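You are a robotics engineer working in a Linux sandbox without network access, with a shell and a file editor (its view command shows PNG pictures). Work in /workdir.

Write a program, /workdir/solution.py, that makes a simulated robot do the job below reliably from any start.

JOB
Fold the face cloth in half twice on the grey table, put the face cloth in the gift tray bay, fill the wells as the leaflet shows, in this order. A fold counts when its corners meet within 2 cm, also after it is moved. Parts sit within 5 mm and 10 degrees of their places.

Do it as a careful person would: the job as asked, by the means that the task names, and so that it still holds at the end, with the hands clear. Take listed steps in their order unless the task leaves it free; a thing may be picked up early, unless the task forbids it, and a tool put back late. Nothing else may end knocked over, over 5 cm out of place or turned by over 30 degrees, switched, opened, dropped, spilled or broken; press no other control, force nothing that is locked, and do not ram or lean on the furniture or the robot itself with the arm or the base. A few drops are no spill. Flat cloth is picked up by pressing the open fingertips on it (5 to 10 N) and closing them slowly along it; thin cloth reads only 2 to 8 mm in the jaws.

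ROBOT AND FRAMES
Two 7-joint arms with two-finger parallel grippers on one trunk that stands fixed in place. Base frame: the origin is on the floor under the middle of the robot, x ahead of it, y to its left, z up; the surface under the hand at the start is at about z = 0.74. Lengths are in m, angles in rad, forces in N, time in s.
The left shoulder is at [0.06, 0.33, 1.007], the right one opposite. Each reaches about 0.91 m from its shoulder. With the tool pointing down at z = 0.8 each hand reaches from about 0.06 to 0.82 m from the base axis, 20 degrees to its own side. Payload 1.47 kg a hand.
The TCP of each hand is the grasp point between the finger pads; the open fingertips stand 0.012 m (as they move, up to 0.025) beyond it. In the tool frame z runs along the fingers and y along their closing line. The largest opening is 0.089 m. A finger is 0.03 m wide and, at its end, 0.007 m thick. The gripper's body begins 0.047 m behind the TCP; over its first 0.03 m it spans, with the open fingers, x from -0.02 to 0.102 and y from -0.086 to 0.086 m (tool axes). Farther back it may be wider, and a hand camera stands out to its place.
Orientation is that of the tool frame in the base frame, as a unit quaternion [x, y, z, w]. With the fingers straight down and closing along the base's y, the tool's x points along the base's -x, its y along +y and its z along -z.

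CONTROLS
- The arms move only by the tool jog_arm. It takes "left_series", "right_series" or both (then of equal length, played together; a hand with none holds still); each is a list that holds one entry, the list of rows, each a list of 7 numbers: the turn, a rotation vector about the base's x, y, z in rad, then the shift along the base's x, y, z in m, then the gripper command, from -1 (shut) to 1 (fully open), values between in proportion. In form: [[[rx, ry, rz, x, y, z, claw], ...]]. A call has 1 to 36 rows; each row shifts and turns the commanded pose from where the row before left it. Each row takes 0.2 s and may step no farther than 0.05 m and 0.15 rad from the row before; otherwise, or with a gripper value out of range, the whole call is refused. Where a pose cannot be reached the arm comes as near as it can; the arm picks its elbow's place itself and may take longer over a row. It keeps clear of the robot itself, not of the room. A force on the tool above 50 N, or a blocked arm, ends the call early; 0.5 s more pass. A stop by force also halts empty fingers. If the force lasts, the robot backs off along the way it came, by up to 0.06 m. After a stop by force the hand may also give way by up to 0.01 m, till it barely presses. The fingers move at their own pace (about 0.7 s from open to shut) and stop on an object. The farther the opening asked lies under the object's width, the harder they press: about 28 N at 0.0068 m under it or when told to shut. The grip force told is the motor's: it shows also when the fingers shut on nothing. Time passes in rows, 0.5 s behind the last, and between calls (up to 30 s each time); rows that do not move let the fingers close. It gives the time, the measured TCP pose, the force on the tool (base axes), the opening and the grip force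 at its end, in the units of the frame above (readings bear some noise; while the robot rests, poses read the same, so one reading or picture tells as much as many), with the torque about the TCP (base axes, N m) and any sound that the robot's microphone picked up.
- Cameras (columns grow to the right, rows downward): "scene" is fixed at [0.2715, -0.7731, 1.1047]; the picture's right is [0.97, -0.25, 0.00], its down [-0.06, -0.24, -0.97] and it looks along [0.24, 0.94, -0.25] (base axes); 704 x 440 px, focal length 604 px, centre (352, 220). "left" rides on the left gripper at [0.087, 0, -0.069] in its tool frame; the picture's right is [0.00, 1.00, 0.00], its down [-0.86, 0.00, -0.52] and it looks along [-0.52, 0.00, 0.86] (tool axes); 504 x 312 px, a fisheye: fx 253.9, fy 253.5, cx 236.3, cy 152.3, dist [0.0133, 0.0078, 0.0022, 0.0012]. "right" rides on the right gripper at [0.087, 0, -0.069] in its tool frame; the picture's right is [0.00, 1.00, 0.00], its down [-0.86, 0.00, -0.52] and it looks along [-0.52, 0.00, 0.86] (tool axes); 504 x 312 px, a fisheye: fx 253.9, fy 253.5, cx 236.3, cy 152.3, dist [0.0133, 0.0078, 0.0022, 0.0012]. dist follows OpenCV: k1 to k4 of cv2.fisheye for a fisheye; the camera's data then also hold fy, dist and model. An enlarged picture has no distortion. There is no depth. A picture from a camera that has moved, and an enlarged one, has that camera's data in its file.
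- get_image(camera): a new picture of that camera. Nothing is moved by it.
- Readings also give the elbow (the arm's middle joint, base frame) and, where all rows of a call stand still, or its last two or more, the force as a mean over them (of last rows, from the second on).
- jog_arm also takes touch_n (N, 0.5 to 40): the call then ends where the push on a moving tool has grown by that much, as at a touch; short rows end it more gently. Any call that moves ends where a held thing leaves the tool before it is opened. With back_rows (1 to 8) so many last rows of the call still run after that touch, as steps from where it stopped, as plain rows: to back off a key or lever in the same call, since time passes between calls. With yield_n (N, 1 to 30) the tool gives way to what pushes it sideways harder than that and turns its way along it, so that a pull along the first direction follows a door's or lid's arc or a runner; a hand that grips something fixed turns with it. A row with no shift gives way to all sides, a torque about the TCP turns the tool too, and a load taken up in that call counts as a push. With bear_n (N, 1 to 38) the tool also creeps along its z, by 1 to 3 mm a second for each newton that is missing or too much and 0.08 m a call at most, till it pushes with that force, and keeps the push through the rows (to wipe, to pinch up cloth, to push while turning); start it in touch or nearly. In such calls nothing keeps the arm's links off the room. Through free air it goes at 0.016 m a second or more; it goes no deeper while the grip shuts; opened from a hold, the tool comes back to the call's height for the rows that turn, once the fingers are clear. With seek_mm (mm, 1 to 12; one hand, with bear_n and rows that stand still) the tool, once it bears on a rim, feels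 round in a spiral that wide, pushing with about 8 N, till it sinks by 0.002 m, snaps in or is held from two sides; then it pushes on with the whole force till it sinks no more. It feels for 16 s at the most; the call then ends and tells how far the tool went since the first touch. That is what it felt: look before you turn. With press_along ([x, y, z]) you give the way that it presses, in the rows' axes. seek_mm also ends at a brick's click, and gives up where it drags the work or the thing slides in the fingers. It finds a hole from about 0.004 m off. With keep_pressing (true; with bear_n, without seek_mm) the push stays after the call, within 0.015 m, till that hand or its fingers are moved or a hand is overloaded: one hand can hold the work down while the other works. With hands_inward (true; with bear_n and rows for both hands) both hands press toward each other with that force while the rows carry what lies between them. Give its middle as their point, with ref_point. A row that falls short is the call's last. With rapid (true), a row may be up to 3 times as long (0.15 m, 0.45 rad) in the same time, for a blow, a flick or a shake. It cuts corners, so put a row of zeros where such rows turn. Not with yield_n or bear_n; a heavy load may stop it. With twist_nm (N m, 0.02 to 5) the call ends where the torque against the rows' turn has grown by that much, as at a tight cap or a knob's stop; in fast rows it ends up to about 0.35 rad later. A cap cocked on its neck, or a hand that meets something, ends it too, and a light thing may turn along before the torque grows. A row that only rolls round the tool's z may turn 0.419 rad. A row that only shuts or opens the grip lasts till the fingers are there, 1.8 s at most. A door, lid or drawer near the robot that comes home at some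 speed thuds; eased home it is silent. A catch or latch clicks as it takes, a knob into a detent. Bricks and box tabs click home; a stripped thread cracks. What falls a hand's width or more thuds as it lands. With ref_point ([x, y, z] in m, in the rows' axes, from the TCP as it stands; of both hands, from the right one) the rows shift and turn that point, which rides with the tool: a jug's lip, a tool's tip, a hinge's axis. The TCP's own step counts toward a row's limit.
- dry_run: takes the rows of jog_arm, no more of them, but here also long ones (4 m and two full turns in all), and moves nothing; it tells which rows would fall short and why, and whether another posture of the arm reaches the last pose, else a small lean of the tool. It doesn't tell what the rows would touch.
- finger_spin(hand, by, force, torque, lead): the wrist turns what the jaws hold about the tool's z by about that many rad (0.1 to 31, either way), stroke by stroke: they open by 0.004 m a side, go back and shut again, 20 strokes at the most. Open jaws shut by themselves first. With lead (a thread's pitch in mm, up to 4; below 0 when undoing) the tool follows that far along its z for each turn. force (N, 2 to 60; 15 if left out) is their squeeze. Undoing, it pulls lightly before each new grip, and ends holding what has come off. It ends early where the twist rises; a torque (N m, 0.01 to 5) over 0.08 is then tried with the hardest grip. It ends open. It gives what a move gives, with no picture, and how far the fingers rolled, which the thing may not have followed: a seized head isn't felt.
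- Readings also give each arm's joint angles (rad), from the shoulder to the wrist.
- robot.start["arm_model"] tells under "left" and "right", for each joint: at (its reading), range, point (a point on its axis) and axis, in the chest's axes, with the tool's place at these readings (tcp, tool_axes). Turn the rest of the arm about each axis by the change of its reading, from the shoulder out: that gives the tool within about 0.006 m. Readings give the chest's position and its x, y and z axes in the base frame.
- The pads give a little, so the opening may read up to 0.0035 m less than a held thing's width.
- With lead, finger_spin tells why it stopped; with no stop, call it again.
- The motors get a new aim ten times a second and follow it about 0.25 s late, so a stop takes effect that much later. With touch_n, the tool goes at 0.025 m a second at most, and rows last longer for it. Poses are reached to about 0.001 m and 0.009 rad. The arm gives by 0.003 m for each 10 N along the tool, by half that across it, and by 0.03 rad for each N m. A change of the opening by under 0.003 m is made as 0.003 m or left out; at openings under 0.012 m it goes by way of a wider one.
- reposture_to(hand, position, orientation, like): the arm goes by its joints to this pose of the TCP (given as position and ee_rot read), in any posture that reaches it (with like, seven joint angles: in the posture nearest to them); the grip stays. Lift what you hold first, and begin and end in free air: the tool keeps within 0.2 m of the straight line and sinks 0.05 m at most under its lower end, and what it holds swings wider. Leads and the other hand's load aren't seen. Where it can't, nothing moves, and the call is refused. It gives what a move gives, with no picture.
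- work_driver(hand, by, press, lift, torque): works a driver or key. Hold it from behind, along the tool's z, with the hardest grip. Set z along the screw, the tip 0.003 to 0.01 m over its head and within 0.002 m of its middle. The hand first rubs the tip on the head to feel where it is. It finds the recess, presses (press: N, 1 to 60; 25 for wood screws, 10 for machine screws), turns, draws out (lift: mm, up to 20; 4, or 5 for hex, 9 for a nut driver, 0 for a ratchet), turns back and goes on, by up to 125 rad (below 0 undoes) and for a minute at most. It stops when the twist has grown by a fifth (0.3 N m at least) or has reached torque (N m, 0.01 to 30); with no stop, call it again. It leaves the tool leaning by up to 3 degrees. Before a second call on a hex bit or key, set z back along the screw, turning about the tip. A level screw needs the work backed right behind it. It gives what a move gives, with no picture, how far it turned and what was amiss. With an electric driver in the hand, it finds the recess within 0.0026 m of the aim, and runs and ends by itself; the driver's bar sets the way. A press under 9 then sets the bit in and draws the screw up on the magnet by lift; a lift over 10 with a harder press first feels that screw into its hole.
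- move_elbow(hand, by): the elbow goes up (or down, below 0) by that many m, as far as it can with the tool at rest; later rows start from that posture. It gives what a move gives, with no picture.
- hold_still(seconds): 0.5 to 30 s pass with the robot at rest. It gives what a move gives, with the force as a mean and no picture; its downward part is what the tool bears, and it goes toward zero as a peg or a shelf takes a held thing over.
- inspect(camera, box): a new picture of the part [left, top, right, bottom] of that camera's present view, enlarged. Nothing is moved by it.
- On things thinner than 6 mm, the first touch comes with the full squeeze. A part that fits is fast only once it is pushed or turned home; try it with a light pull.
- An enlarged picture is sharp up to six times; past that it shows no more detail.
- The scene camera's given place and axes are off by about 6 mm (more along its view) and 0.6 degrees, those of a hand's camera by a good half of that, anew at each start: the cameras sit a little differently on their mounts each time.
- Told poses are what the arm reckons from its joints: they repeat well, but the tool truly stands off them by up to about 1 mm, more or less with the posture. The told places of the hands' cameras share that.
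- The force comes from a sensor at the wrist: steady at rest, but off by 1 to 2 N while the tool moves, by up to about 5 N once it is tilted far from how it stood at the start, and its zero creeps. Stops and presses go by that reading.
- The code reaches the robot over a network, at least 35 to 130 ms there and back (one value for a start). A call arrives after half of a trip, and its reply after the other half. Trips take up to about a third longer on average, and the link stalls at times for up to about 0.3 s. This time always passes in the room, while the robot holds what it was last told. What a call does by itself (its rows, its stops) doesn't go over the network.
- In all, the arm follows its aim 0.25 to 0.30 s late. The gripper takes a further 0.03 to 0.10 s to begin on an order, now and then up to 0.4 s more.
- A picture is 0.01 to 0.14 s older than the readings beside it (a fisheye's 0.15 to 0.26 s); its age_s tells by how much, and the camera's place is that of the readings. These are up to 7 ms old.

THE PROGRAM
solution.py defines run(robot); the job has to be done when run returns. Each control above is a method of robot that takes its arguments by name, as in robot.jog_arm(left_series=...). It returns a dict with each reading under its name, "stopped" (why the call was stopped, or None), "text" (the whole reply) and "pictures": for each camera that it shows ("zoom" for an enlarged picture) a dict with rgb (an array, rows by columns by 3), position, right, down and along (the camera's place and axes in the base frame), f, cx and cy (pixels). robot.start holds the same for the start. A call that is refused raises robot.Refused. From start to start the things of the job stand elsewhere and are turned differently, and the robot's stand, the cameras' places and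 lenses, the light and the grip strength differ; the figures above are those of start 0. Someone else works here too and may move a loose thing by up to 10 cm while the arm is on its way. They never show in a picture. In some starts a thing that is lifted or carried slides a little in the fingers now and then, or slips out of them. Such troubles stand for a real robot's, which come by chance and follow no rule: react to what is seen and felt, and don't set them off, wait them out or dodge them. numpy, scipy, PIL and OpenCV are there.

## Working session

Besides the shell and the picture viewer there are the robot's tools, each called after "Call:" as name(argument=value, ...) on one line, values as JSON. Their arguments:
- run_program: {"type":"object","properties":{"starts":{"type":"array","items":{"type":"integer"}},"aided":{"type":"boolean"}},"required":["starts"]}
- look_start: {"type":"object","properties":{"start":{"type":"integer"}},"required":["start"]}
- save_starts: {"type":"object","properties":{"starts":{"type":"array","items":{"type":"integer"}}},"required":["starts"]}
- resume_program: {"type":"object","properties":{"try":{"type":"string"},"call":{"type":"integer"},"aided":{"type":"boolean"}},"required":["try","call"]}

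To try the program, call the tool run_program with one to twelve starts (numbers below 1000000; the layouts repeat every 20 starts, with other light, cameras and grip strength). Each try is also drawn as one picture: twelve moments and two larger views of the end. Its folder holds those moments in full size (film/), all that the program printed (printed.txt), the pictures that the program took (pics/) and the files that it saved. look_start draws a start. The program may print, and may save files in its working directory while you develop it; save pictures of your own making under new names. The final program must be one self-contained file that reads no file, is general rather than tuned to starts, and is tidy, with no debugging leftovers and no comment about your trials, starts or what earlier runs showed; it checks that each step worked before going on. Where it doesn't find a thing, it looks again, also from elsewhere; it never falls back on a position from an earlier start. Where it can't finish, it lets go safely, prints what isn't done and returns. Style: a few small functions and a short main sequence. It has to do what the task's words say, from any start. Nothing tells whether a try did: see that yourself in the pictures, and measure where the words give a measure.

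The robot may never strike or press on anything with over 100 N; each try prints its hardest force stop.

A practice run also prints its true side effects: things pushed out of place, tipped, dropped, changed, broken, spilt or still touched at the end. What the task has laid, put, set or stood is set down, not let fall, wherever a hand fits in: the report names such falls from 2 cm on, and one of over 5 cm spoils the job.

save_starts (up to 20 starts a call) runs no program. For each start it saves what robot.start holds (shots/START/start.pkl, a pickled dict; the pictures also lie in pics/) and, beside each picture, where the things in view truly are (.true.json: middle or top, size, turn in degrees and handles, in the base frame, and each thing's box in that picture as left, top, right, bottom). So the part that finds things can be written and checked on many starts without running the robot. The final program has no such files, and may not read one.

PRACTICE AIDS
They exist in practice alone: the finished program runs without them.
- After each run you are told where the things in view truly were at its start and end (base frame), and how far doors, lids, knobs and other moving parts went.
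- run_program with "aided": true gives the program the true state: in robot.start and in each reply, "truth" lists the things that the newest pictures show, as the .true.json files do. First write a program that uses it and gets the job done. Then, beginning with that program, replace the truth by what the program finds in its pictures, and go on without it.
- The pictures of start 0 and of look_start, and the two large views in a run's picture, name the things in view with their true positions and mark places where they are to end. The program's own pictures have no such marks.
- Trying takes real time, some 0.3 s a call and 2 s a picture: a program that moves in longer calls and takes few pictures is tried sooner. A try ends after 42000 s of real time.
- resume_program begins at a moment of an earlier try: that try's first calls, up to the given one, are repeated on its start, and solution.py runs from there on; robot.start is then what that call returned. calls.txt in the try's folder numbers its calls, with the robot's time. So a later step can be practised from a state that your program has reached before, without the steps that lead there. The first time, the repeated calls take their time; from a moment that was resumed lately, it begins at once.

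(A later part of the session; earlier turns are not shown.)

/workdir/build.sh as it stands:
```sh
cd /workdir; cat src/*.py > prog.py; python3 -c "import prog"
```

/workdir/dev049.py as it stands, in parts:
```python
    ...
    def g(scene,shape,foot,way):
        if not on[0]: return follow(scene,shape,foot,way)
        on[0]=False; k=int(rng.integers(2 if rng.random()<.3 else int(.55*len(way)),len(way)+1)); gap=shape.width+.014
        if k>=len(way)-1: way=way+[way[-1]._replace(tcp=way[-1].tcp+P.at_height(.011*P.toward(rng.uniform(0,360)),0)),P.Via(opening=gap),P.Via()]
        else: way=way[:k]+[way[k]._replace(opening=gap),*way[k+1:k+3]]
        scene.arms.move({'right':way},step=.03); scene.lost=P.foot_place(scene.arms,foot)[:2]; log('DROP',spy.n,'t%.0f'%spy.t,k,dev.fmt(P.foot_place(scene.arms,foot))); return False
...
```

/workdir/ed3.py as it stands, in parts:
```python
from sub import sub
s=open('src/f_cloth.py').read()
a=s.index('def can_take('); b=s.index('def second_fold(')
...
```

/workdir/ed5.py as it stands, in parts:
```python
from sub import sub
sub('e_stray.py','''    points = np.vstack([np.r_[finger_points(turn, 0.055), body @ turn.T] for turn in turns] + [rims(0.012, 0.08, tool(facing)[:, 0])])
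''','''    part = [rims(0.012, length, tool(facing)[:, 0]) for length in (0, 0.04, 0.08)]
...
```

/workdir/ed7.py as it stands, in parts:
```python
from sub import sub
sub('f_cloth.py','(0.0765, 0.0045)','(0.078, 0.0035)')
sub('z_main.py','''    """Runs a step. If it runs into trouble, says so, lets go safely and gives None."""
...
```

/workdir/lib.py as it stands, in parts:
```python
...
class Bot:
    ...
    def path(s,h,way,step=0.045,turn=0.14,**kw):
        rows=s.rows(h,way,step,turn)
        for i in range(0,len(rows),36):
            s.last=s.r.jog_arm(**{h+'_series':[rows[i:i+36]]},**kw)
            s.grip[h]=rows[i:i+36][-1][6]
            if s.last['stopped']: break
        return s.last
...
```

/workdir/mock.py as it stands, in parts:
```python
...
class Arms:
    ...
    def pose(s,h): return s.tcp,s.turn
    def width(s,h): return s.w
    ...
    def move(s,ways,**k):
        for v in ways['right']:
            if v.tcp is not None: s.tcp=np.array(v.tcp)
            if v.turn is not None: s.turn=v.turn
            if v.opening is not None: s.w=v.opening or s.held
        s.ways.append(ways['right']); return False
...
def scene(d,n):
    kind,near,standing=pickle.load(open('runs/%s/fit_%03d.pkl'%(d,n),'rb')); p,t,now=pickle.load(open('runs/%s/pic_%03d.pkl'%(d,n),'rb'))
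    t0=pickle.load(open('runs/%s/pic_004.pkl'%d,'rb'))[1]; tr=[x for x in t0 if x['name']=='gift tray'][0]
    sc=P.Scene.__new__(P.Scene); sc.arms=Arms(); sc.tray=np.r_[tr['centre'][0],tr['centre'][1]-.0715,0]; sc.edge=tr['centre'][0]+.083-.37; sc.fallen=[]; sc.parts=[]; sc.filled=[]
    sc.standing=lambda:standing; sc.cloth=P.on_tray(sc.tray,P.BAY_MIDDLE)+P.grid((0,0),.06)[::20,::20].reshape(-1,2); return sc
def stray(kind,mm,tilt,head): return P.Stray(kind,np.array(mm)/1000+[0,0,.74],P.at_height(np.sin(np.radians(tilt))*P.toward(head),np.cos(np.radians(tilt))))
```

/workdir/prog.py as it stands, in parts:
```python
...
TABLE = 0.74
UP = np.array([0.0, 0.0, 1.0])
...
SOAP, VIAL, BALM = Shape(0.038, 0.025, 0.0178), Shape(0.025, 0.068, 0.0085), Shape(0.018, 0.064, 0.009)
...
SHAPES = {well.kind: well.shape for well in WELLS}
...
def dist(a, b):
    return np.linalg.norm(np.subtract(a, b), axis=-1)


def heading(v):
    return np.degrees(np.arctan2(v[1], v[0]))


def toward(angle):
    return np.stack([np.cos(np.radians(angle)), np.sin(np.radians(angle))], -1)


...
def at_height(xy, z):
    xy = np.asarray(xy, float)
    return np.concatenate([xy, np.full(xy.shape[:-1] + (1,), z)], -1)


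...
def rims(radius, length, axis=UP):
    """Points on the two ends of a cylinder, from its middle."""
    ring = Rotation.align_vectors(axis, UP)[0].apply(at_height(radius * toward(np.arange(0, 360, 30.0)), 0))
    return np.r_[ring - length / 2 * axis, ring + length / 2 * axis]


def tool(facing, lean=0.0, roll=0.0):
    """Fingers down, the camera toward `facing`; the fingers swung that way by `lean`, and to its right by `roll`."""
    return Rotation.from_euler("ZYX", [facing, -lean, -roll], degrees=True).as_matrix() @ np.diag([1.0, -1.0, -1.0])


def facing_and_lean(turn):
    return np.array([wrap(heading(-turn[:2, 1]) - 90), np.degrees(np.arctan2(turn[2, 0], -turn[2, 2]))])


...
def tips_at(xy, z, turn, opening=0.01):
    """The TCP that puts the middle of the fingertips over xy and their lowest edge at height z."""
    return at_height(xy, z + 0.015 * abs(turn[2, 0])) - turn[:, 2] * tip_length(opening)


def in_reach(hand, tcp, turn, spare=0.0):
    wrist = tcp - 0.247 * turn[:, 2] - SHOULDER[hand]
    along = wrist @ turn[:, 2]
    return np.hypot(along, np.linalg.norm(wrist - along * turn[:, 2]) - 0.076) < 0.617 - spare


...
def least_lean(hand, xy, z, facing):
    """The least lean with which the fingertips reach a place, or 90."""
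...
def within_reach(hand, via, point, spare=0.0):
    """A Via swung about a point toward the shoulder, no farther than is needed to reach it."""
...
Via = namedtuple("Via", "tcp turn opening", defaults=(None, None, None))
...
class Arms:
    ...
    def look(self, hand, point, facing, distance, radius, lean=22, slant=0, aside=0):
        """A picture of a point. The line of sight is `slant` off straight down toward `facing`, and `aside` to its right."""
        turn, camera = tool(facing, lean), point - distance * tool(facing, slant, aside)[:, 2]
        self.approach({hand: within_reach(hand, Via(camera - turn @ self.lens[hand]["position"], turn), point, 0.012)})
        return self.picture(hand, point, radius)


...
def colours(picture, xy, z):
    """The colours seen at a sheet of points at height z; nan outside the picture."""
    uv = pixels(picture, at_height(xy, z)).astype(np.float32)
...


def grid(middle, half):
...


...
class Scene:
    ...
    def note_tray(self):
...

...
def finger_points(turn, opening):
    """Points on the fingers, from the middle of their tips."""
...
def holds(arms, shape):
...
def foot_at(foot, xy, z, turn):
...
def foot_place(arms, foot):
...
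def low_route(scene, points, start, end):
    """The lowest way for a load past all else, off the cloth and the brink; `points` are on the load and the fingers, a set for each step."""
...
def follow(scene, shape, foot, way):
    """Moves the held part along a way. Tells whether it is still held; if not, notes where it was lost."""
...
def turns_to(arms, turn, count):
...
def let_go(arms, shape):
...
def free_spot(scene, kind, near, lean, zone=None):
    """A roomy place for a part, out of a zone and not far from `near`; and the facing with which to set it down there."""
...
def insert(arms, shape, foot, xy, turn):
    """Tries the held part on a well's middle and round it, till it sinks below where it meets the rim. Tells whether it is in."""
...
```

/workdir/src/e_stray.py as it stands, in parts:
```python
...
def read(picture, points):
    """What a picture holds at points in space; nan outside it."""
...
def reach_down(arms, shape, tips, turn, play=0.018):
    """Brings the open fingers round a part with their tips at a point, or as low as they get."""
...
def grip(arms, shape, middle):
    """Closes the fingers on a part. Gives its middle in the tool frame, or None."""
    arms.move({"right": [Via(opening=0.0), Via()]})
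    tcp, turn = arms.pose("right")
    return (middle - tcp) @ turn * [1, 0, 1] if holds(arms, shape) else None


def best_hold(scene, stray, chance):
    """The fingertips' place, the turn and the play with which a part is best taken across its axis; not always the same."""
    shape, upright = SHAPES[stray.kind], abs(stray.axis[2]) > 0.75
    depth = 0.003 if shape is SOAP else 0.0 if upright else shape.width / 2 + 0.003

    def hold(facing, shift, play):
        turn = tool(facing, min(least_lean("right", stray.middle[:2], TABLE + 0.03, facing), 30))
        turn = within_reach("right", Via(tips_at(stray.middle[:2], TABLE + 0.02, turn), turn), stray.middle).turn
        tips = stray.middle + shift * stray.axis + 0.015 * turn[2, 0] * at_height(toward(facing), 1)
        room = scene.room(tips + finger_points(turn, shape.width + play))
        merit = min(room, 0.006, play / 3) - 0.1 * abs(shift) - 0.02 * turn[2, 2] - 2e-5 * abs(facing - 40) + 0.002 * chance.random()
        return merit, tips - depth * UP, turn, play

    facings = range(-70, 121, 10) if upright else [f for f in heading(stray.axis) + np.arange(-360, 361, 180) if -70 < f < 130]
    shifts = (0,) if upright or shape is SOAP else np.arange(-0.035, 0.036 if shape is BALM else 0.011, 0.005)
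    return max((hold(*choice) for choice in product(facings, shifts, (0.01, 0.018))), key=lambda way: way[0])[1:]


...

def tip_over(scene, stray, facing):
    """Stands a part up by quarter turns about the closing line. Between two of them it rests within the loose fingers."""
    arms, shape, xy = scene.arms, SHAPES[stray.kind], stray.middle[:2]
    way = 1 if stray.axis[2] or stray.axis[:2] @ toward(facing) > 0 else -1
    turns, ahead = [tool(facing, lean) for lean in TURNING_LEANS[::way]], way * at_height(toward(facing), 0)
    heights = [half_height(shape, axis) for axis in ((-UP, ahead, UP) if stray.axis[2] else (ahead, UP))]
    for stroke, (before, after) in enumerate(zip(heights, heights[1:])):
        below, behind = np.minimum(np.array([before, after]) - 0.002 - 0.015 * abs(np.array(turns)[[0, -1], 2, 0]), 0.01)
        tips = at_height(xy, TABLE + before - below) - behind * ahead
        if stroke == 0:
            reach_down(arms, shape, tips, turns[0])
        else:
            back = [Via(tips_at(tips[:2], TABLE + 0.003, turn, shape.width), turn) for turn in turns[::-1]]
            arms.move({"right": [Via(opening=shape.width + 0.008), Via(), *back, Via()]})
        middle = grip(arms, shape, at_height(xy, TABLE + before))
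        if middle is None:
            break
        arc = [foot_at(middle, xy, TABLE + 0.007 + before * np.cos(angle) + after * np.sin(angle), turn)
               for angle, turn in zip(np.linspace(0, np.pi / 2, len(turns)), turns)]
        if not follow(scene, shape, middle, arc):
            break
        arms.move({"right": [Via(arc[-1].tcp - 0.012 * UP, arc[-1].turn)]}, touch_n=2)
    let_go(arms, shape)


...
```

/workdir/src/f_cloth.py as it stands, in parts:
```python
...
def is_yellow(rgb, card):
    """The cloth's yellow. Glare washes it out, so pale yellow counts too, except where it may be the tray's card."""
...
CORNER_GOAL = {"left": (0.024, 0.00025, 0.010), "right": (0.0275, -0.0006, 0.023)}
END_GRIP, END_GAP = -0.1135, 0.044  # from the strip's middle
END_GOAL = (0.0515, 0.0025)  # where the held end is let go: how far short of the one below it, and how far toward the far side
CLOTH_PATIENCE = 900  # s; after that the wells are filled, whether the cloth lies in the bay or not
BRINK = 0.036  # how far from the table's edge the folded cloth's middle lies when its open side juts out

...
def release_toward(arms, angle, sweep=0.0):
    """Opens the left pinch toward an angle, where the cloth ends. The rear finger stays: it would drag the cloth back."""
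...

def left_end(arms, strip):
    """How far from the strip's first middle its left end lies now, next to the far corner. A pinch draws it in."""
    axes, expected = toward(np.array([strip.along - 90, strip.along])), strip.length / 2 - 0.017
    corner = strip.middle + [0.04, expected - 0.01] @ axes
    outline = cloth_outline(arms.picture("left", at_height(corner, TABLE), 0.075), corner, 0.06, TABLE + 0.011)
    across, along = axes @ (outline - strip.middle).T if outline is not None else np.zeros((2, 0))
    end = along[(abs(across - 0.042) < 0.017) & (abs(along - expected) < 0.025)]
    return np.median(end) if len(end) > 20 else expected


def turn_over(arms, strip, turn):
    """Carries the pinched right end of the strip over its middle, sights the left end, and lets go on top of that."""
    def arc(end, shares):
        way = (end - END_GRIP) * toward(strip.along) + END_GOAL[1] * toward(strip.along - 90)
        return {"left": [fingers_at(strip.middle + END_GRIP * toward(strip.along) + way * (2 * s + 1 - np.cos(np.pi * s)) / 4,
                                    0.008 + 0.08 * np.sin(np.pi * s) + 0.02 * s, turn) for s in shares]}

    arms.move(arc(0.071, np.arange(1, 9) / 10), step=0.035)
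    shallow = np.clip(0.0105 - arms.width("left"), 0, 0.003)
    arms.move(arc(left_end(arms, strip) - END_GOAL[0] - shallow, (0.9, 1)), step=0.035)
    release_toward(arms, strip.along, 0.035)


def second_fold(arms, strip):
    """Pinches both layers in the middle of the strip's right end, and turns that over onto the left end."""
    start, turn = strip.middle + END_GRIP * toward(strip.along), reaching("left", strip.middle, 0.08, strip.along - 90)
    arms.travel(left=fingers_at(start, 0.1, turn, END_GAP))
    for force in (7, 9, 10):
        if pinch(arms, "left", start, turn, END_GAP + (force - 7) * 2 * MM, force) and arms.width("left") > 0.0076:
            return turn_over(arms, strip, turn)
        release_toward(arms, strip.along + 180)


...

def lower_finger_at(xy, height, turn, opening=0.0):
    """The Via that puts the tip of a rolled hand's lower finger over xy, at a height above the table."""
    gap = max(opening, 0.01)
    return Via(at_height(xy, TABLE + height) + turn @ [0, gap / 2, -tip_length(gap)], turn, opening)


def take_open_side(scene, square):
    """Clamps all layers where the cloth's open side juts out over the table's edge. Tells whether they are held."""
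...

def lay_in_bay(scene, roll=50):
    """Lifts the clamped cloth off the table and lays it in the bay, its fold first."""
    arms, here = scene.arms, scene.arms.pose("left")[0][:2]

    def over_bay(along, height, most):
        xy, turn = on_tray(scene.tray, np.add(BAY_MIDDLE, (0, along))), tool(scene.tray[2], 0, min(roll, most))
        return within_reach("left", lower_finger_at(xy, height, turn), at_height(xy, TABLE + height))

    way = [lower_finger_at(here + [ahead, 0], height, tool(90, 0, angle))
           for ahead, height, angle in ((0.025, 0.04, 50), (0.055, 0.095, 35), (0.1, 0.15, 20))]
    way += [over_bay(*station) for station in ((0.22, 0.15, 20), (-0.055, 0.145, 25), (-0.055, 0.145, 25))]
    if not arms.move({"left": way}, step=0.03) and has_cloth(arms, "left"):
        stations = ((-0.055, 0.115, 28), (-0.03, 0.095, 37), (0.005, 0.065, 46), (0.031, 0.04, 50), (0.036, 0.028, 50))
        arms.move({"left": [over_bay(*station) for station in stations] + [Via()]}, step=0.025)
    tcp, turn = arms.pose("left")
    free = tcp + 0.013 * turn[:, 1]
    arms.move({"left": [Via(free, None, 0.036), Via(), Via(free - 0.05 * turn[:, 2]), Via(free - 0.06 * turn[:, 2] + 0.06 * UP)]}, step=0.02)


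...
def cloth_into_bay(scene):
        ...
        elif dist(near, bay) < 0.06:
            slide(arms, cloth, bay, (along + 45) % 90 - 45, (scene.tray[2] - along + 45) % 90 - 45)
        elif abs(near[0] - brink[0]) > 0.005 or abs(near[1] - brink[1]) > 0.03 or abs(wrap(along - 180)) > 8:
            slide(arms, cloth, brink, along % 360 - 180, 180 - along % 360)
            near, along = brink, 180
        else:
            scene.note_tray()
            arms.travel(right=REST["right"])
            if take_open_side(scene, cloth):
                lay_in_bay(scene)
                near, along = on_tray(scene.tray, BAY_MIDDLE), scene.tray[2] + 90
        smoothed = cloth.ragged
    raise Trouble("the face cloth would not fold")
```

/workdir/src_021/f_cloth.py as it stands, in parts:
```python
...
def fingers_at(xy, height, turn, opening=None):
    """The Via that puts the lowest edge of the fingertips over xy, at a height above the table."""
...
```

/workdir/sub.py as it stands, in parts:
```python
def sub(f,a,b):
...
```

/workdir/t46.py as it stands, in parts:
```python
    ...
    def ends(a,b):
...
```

```bash
cd /workdir && rm -rf src_050 && cp -r src src_050 && python - <<'E'
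from sub import sub
import re
s=open('src/f_cloth.py').read()
a=s.index('def left_end'); b=s.index('def second_fold')
s=s[:a]+'''def turn_over(arms, strip, turn):
    """Carries the pinched right end of the strip over its middle in an arc, and lets go on top of the left end."""
    start, end = strip.middle + np.array([END_GRIP, END_GOAL]) @ toward(strip.along - np.array([0, 90]))
    arms.move({"left": [fingers_at(start + (end - start) * (2 * s + 1 - np.cos(np.pi * s)) / 4,
                                   0.008 + 0.08 * np.sin(np.pi * s) + 0.02 * s, turn) for s in np.arange(1, 11) / 10]}, step=0.035)
    release_toward(arms, strip.along, 0.035)


'''+s[b:]
open('src/f_cloth.py','w').write(s)
sub('f_cloth.py','''END_GRIP, END_GAP = -0.1135, 0.044  # from the strip's middle
END_GOAL = (0.0515, 0.0025)  # where the held end is let go: how far short of the one below it, and how far toward the far side
''','''# Where the strip's right end is pinched and let go, from its middle: along it, and toward its far side.
END_GRIP, END_GOAL, END_GAP = (-0.1135, 0.0), (0.080, 0.0025), 0.044
''')
sub('f_cloth.py','strip.middle + END_GRIP * toward(strip.along), reaching','strip.middle + END_GRIP[0] * toward(strip.along), reaching')
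sub('f_cloth.py','BRINK = 0.036 ','BRINK = 0.033 ')
sub('f_cloth.py','''def lower_finger_at(''','''def overhang(arms, square):
    """How far the upper layers jut out beyond the lowest one at the cloth's open corner, seen from the side at the brink."""
    corner = square.middle + np.array([square.length, square.width]) / 2 @ toward(square.along - np.array([0, 90]))
    picture = arms.look("left", at_height(corner, TABLE + 0.01), 90, 0.17, 0.045, -22, -62)
    xy = grid(corner, (0.04, 0.05))
    cloth = xy[cv2.medianBlur(is_yellow(colours(picture, xy, TABLE), False).astype(np.uint8), 3) > 0]
    lowest = max(cloth, key=lambda at: at @ toward(114), default=corner)
    return np.max(lowest[0] - cloth[cloth[:, 1] > lowest[1] - 0.04, 0], initial=0)


def lower_finger_at(''')
sub('f_cloth.py','''def lay_in_bay(scene, roll=50):
    """Lifts the clamped cloth off the table and lays it in the bay, its fold first."""''','''def lay_in_bay(scene, roll):
    """Lays the clamped cloth in the bay, its fold first. The less the hand is rolled, the more the top half ends drawn back."""''')
sub('f_cloth.py','(0.005, 0.065, 46), (0.031, 0.04, 50), (0.036, 0.028, 50))','(0.003, 0.065, 46), (0.028, 0.04, 50), (0.033, 0.028, 50))')
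sub('f_cloth.py','''            if take_open_side(scene, cloth):
                lay_in_bay(scene)''','''            roll = 20 if overhang(arms, cloth) > 0.0175 else 50
            if take_open_side(scene, cloth):
                lay_in_bay(scene, roll)''')
# recovery
sub('e_stray.py','''    """Closes the fingers on a part. Gives its middle in the tool frame, or None."""''','''    """Closes the fingers on a part. Gives its middle in the tool frame; None if it is missed or more is caught with it."""''')
sub('e_stray.py','''[1, 0, 1] if holds(arms, shape) else None''','''[1, 0, 1] if holds(arms, shape) and arms.width("right") < shape.width + 0.0012 else None''')
s=open('src/e_stray.py').read()
a=s.index('def best_hold'); b=s.index('def tip_over')
s=s[:a]+'''def possible_holds(stray):
    """The ways to take a part, as its shape between the jaws, a facing and a shift from its middle: across it, or by its ends."""
    def facings(angle):
        return [facing for facing in angle + np.arange(-360, 361, 180) if -70 < facing < 130]

    shape, angle = SHAPES[stray.kind], heading(stray.axis)
    if abs(stray.axis[2]) > 0.75:
        return [(shape, facing, 0) for facing in range(-70, 121, 10)]
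    shifts = [0] if shape is SOAP else np.arange(-0.035, 0.036 if shape is BALM else 0.011, 0.005)
    across = [(shape, facing, shift * stray.axis) for facing in facings(angle) for shift in shifts]
    by_ends = [(shape._replace(width=shape.height), facing, at_height(shift * toward(facing), 0))
               for facing in facings(angle + 90) for shift in (-0.01, 0, 0.01)]
    return across + by_ends * bool(shape is not SOAP and abs(stray.axis[2]) < 0.2)


def best_hold(scene, stray, chance):
    """The hold that leaves the fingers most room, not always the same: shape between the jaws, fingertips' place, turn and play."""
    shape = SHAPES[stray.kind]
    depth = 0.003 if shape is SOAP else 0.0 if abs(stray.axis[2]) > 0.75 else shape.width / 2 + 0.003

    def rated(between, facing, shift, lean, play):
        turn = tool(facing, np.clip(least_lean("right", stray.middle[:2], TABLE + 0.03, facing), lean, 35))
        turn = within_reach("right", Via(tips_at(stray.middle[:2], TABLE + 0.02, turn), turn), stray.middle).turn
        tips = stray.middle + shift + 0.015 * turn[2, 0] * at_height(toward(facing), 1)
        room = min(scene.room(tips + finger_points(turn, between.width + gap)) for gap in (0, play))
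        cost = 0.1 * np.linalg.norm(shift) + 0.02 * turn[2, 2] + 2e-5 * abs(facing - 40) + 0.005 * (between is not shape)
        return min(room, 0.006, play / 3) - cost + 0.002 * chance.random(), between, tips - depth * UP, turn, play

    choices = product(possible_holds(stray), (0, 35), (0.01, 0.018))
    return max((rated(*hold, lean, play) for hold, lean, play in choices), key=lambda way: way[0])[1:]


def move_aside(scene, stray, chance, place=None):
    """Takes a part as it lies and lays it on the turning place, or else on a free spot. Gives where it is let go."""
    arms, shape = scene.arms, SHAPES[stray.kind]
    between, tips, turn, play = best_hold(scene, stray, chance)
    facing, lean = facing_and_lean(turn)
    if shape is not SOAP and between is shape:
        slope = np.degrees(np.arctan2(stray.axis[2], stray.axis[:2] @ toward(facing)))
        lean = np.clip(lean - ((slope + 45) % 90 - 45), -20, 50)
    xy, facing = free_spot(scene, stray.kind, stray.middle[:2], lean) if place is None else (place, 90 * (between is shape))
    reach_down(arms, between, tips, turn, play)
    middle = grip(arms, between, stray.middle)
    if middle is not None:
        turns = turns_to(arms, tool(facing, lean), 8 + int(dist(xy, stray.middle[:2]) / 0.022))
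        load = np.r_[finger_points(turn, between.width) + tips - stray.middle, rims(shape.width / 2, shape.height, stray.axis)] @ turn
        route = low_route(scene, np.array([load @ t.T for t in turns]), stray.middle[:2], xy)
        sag = 0.012 + abs(middle[0])  # held off its middle, the part may swing down
        way = [foot_at(middle, at[:2], at[2] + sag, t) for at, t in zip(route, turns)]
        if follow(scene, between, middle, [Via(arms.pose("right")[0] + 0.02 * UP)] + way):
            arms.move({"right": [foot_at(middle, xy, TABLE, turns[-1])]}, touch_n=3)
    let_go(arms, between)
    xy = stray.middle[:2] if middle is None else foot_place(arms, middle)[:2]
    scene.note_tray()
    return xy


'''+s[b:]
open('src/e_stray.py','w').write(s)
E
sh build.sh; cat > t87.py <<'E'
from mock import *
import re,glob,time,sys
sys.path.insert(0,'/workdir')
for d in sorted(glob.glob('runs/050_*')):
    L=open(d+'/log.txt').read().split('\n'); seen=0
    for i,l in enumerate(L):
        m=re.match(r'(\d+)-(\d+) t=\d+ sight_stray \S+ (\w+) at \[(.*?)\] tilt (\d+) head (\S+)',l)
        if m and any(' move_aside' in x for x in L[i+1:i+6]) and any(' grip ' in x for x in L[i+1:i+3]) and 'sight_stray' not in L[i+1] and seen<(5 if d[-3:] not in('315','309') else 1+2*(d[-3:]=='309')):
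            seen+=1; sc=scene(d[5:],int(m[2])); s=stray(m[3],list(map(int,m[4].split())),int(m[5]),int(m[6])); t=time.time()
            b,tips,turn,play=P.best_hold(sc,s,np.random.default_rng(1)); g=[x for x in L[i+1:i+3] if ' grip ' in x][0]
            print(d[-3:],m[2],m[3],m[4],'tilt',m[5],'h',m[6],'->','ENDS' if b.width>.05 else 'side','sh %.0f'%(P.dist(tips[:2],s.middle[:2])*1000),P.facing_and_lean(turn).round(),play,'| was',g.split('grip')[1],'%.1fs'%(time.time()-t))
for ex in (.289,.339,.439):
  for y in (.537,.58):
    c=np.array([ex+.033-.075,y+.07,.75]); turn=P.tool(90,-22); cam=c-.17*P.tool(90,-62)[:,2]; v=P.Via(cam-turn@[.087,0,-.069],turn); print(ex,y,v.tcp,P.in_reach('left',v.tcp,turn,.012))
E
python t87.py
```

```text
253 303 vial  584 -108   29 tilt 100 h -1 -> side sh 34 [-1.  0.] 0.018 | was  [0.0296 0.     0.0258] w24.8 [-2. -0.] 0.1s
253 411 vial  599 -163   34 tilt 0 h 0 -> side sh 0 [30.  0.] 0.018 | was  [ 0.0007 -0.      0.0248] w24.8 [50. -0.] 0.1s
253 490 balm  547 -164   48 tilt 0 h 0 -> side sh 0 [30.  0.] 0.018 | was  [0.0001 0.     0.0247] w17.9 [40. -0.] 0.1s
258 304 vial  583 -125   27 tilt 97 h -14 -> side sh 14 [-14.  35.] 0.018 | was  [-0.01    0.      0.0151] w24.5 [-14.   0.] 0.1s
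258 403 vial  677 -138   36 tilt 53 h 0 -> side sh 0 [0. 0.] 0.018 | was  [-0.0001  0.      0.0139] w24.8 [-1.  0.] 0.0s
258 479 vial  718 -137   36 tilt 43 h -1 -> side sh 0 [-1.  0.] 0.018 | was  [-0.0032 -0.      0.0135] w24.8 [-2.  0.] 0.0s
258 558 balm  577 -130   48 tilt 0 h 0 -> side sh 0 [30.  0.] 0.018 | was  [-0.0001  0.      0.0254] w18.0 [50.  0.] 0.1s
258 637 balm  595 -128   48 tilt 0 h 0 -> side sh 0 [0. 0.] 0.018 | was  [-0.0001  0.      0.0245] w18.0 [-20.   0.] 0.1s
259 304 vial  586 -144   34 tilt 0 h 0 -> side sh 0 [30.  0.] 0.018 | was  None w0.0 [40.  0.] 0.1s
259 338 vial  561 -125   27 tilt 92 h 151 -> side sh 35 [-29.   0.] 0.018 | was  [-0.035  -0.      0.0231] w25.8 [-28.   0.] 0.1s
259 484 vial  551 -144   31 tilt 86 h -143 -> side sh 0 [37.  0.] 0.018 | was  [-0.0004 -0.      0.0188] w24.7 [37. -0.] 0.1s
259 583 balm  578 -142   26 tilt 92 h 16 -> side sh 0 [16.  0.] 0.018 | was  [-0.0004  0.      0.0241] w16.3 [16.  0.] 0.1s
270 299 vial  622 -223   34 tilt 0 h 0 -> side sh 0 [70.  0.] 0.018 | was  [-0.0004  0.      0.0248] w24.9 [70.  0.] 0.1s
270 409 vial  386 -188   13 tilt 89 h 176 -> side sh 0 [-4.  0.] 0.018 | was  [0.0048 0.     0.0131] w24.9 [-3. -0.] 0.1s
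270 523 balm  437 -246   10 tilt 89 h 0 -> side sh 0 [0. 0.] 0.018 | was  [-0.0005  0.      0.0165] w18.0 [-0. -0.] 0.1s
270 609 balm  521 -234   29 tilt 80 h -177 -> side sh 5 [3. 0.] 0.01 | was  [-0.005  -0.      0.0215] w15.9 [3. 0.] 0.1s
270 809 balm  419 -259   11 tilt 92 h 36 -> side sh 0 [36.  0.] 0.018 | was  [0.0001 0.     0.0172] w17.7 [36.  0.] 0.1s
300 298 vial  715 -139   38 tilt 60 h -2 -> side sh 0 [-2.  0.] 0.018 | was  [0.0045 0.     0.0123] w25.2 [-3.  0.] 0.0s
300 425 vial  676 -136   34 tilt 50 h 0 -> side sh 4 [0. 0.] 0.018 | was  [-0.0032  0.      0.0159] w24.8 [0. 0.] 0.0s
300 501 vial  717 -137   36 tilt 46 h -5 -> side sh 0 [-5.  0.] 0.018 | was  [-0.004   0.      0.0131] w24.8 [-5. -0.] 0.0s
300 599 balm 576 -59  24 tilt 88 h 175 -> side sh 26 [-5. 35.] 0.018 | was  None w0.0 [-4.  0.] 0.1s
300 614 balm 577 -60  25 tilt 90 h -5 -> side sh 29 [-5. 35.] 0.018 | was  None w0.0 [-5. -0.] 0.1s
301 333 vial  687 -218   27 tilt 108 h -174 -> side sh 33 [6. 0.] 0.018 | was  [-0.0286 -0.      0.028 ] w22.5 [6. 0.] 0.0s
301 457 balm  711 -238   27 tilt 90 h 1 -> side sh 0 [1. 0.] 0.018 | was  [-0.0002 -0.      0.0158] w17.5 [2. 0.] 0.1s
301 582 balm  680 -243   48 tilt 0 h 0 -> side sh 0 [30.  0.] 0.018 | was  [-0.0005 -0.      0.0253] w18.0 [30.  0.] 0.1s
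304 352 vial  502 -207   34 tilt 0 h 0 -> side sh 0 [30.  0.] 0.018 | was  [0.0008 0.     0.025 ] w25.0 [30. -0.] 0.1s
304 431 balm  553 -267   48 tilt 0 h 0 -> side sh 0 [30.  0.] 0.018 | was  [ 0.0004 -0.      0.0252] w17.9 [40. -0.] 0.1s
304 532 balm  435 -255   11 tilt 90 h 104 -> side sh 0 [104.   0.] 0.018 | was  [-0.0002 -0.      0.0179] w17.6 [105.   0.] 0.1s
309 332 vial  714 -185   35 tilt 52 h 3 -> side sh 0 [3. 0.] 0.018 | was  [-0.0036 -0.      0.0136] w24.9 [ 4. -0.] 0.0s
309 468 vial  614 -189   30 tilt 80 h -68 -> side sh 0 [112.   0.] 0.018 | was  [-0.0005  0.      0.0181] w24.9 [111.   0.] 0.1s
309 567 balm  620 -203   32 tilt 113 h 89 -> side sh 18 [89.  0.] 0.018 | was  [ 0.0276 -0.      0.025 ] w18.0 [89.  0.] 0.1s
311 427 balm  599 -240   28 tilt 94 h 5 -> side sh 0 [5. 0.] 0.018 | was  [0.0094 0.     0.0217] w16.3 [5. 0.] 0.1s
312 320 vial  718 -231   37 tilt 54 h 7 -> side sh 0 [7. 0.] 0.018 | was  [ 0.0003 -0.      0.0131] w24.9 [8. 0.] 0.0s
312 423 vial  613 -158   30 tilt 89 h -6 -> side sh 1 [-6. 35.] 0.018 | was  [-0.0001 -0.      0.0246] w24.9 [-6.  0.] 0.1s
312 531 balm  480 -146    9 tilt 90 h 179 -> side sh 0 [-1.  0.] 0.018 | was  [-0.      0.      0.0176] w17.6 [-1.  0.] 0.1s
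312 633 balm  610 -246   33 tilt 108 h 121 -> side sh 29 [121.   0.] 0.01 | was  [0.029  0.     0.0135] w18.0 [-59.   0.] 0.1s
312 732 balm  572 -223   25 tilt 85 h -161 -> side sh 35 [19.  0.] 0.018 | was  [0.0252 0.     0.025 ] w16.1 [19. -0.] 0.1s
315 343 vial  491 -183   25 tilt 99 h -105 -> side sh 10 [75.  0.] 0.018 | was  [-0.0003 -0.      0.0245] w24.9 [74.  0.] 0.0s
317 295 vial  455 -143   13 tilt 90 h -178 -> side sh 0 [2. 0.] 0.018 | was  [-0.0052 -0.      0.0136] w24.8 [2. 0.] 0.0s
317 451 balm  618 -174   32 tilt 50 h 90 -> side sh 19 [90.  0.] 0.018 | was  [-0.0236 -0.      0.0321] w17.9 [90.  0.] 0.0s
317 567 balm  558 -181   48 tilt 0 h 0 -> side sh 0 [-10.   0.] 0.018 | was  [0.0001 0.     0.0255] w17.9 [-0. -0.] 0.1s
0.289 0.537 [0.247  0.6506 0.7984] True
0.289 0.58 [0.247  0.6936 0.7984] True
0.339 0.537 [0.297  0.6506 0.7984] True
0.339 0.58 [0.297  0.6936 0.7984] True
0.439 0.537 [0.397  0.6506 0.7984] True
0.439 0.58 [0.397  0.6936 0.7984] True
```

```bash
cd /workdir; ls; cat build.sh; wc -l src/*.py; cat dev049.py | head -150
```

```text
__pycache__
build.sh
calib013.pkl
dev.py
dev049.py
final_048.py
j048.py
judge.py
lg.sh
lib.py
m3.py
mock.py
mont.py
old_carry.txt
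pics
plain.py
pp.py
prog.py
runs
see.py
shots
snaps.py
solution.py
src
src_021
src_022
src_023
src_024
src_026
src_028
src_030
src_031
src_032
src_036
src_048
src_050
start0
sub.py
t1.py
t10.py
t11.py
t12.py
t13.py
t14.py
t15.py
t16.py
t17.py
t18.py
t19.py
t2.py
t20.py
t21.py
t22.py
t3.py
t4.py
t5.py
t6.py
t7.py
t71.py
t72.py
t73.py
t74.py
t75.py
t76.py
t77.py
t78.py
t79.py
t8.py
t80.py
t81.py
t82.py
t83.py
t84.py
t85.py
t86.py
t87.py
t8h.py
t9.py
tops.py
tsee.py
v
views.py
viz.py
cd /workdir; cat src/*.py > prog.py; python3 -c "import prog"
  156 src/a_head.py
  116 src/b_arms.py
  128 src/c_see.py
  195 src/d_scene.py
  251 src/e_parts.py
  314 src/e_stray.py
  453 src/f_cloth.py
   59 src/z_main.py
 1672 total
import sys,time,functools
sys.path.insert(0,'/workdir')
import numpy as np, prog as P, dev
from dev import log
ROLL={258:35,317:20,270:20,253:20,301:35,304:20,309:35,311:20,259:35,300:20,312:35,315:35}
def run(robot):
    t0=time.time(); s=dev.start_no(); spy=dev.Spy(robot); spy.cap=2400
    dev.keep_pictures(P,spy); dev.watch_strays(P,spy)
    O=spy.O=np.array([t for t in spy.start['truth'] if t['name']=='grey table'][0]['top'][:2])
    mv=P.Arms.move
    def move(self,*a,**k):
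        if time.time()-t0>4500 and spy.cap<1e8: raise dev.Cap()
        return mv(self,*a,**k)
    P.Arms.move=move
    lk=P.look_at_cloth
    def look(scene,*a):
        c=lk(scene,*a); log('LOOK',spy.n,'t%.0f'%spy.t,'folds',c.folds,'len %.1f w %.1f along %.1f'%(c.length*1000,c.width*1000,c.along),dev.cstr(spy,O),np.round(dev.cloth_truth(spy),4).tolist() if c.folds==2 and dev.cloth_truth(spy) is not None else ''); return c
    P.look_at_cloth=look
    take=P.take_open_side
    def take_open_side(scene,sq):
        arms=scene.arms; corner=P.at_height(sq.middle+P.toward(sq.along)*sq.length/2+P.toward(sq.along-90)*sq.width/2,P.TABLE+.01)
        try:
            for d,lean,slant in((.15,-10,-50),(.17,-22,-62),(.19,-35,-75)):
                turn=P.tool(90,lean); cam=corner-d*P.tool(90,slant)[:,2]; via=P.Via(cam-turn@arms.lens['left']['position'],turn)
                if lean==-10: arms.glide({'left':via._replace(tcp=via.tcp+[0,0,.08])})
                arms.glide({'left':via}); ok=arms.arrived('left',via)
                arms.picture('left',corner,.045); log('CU',spy.n,slant,ok,dev.fmt(corner),np.round(arms.now['left_joint angles'],2).tolist())
            arms.glide({'left':P.Via(arms.pose('left')[0]+[0,-.03,.1],P.tool(90,0))})
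        except P.Trouble as e: log('CU trouble',e)
        r=take(scene,sq); log('TAKE',spy.n,r,'w%.1f'%(arms.width('left')*1000)); return r
    P.take_open_side=take_open_side
    lay=P.lay_in_bay
    P.lay_in_bay=lambda scene:(log('LAY',spy.n,ROLL[s]),lay(scene,ROLL[s]))
    rng=np.random.default_rng(s); todo=set([6+rng.integers(2),*6+rng.choice(5,4,False)]); fill,follow=P.fill,P.follow; on=[False]
    @functools.wraps(fill)
    def f(scene,well):
        i=P.WELLS.index(well); on[0]=i in todo; todo.discard(i)
        try: return fill(scene,well)
        finally: on[0]=False
    def g(scene,shape,foot,way):
        if not on[0]: return follow(scene,shape,foot,way)
        on[0]=False; k=int(rng.integers(2 if rng.random()<.3 else int(.55*len(way)),len(way)+1)); gap=shape.width+.014
        if k>=len(way)-1: way=way+[way[-1]._replace(tcp=way[-1].tcp+P.at_height(.011*P.toward(rng.uniform(0,360)),0)),P.Via(opening=gap),P.Via()]
        else: way=way[:k]+[way[k]._replace(opening=gap),*way[k+1:k+3]]
        scene.arms.move({'right':way},step=.03); scene.lost=P.foot_place(scene.arms,foot)[:2]; log('DROP',spy.n,'t%.0f'%spy.t,k,dev.fmt(P.foot_place(scene.arms,foot))); return False
    P.fill,P.follow=f,g
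    try: P.run(spy)
    except dev.Cap: log('CAP t=%.0f'%spy.t)
    spy.cap=1e9
    try: dev.report(P,spy)
    except Exception as e: log('report',e)
    log('REAL %.0f'%(time.time()-t0))
```

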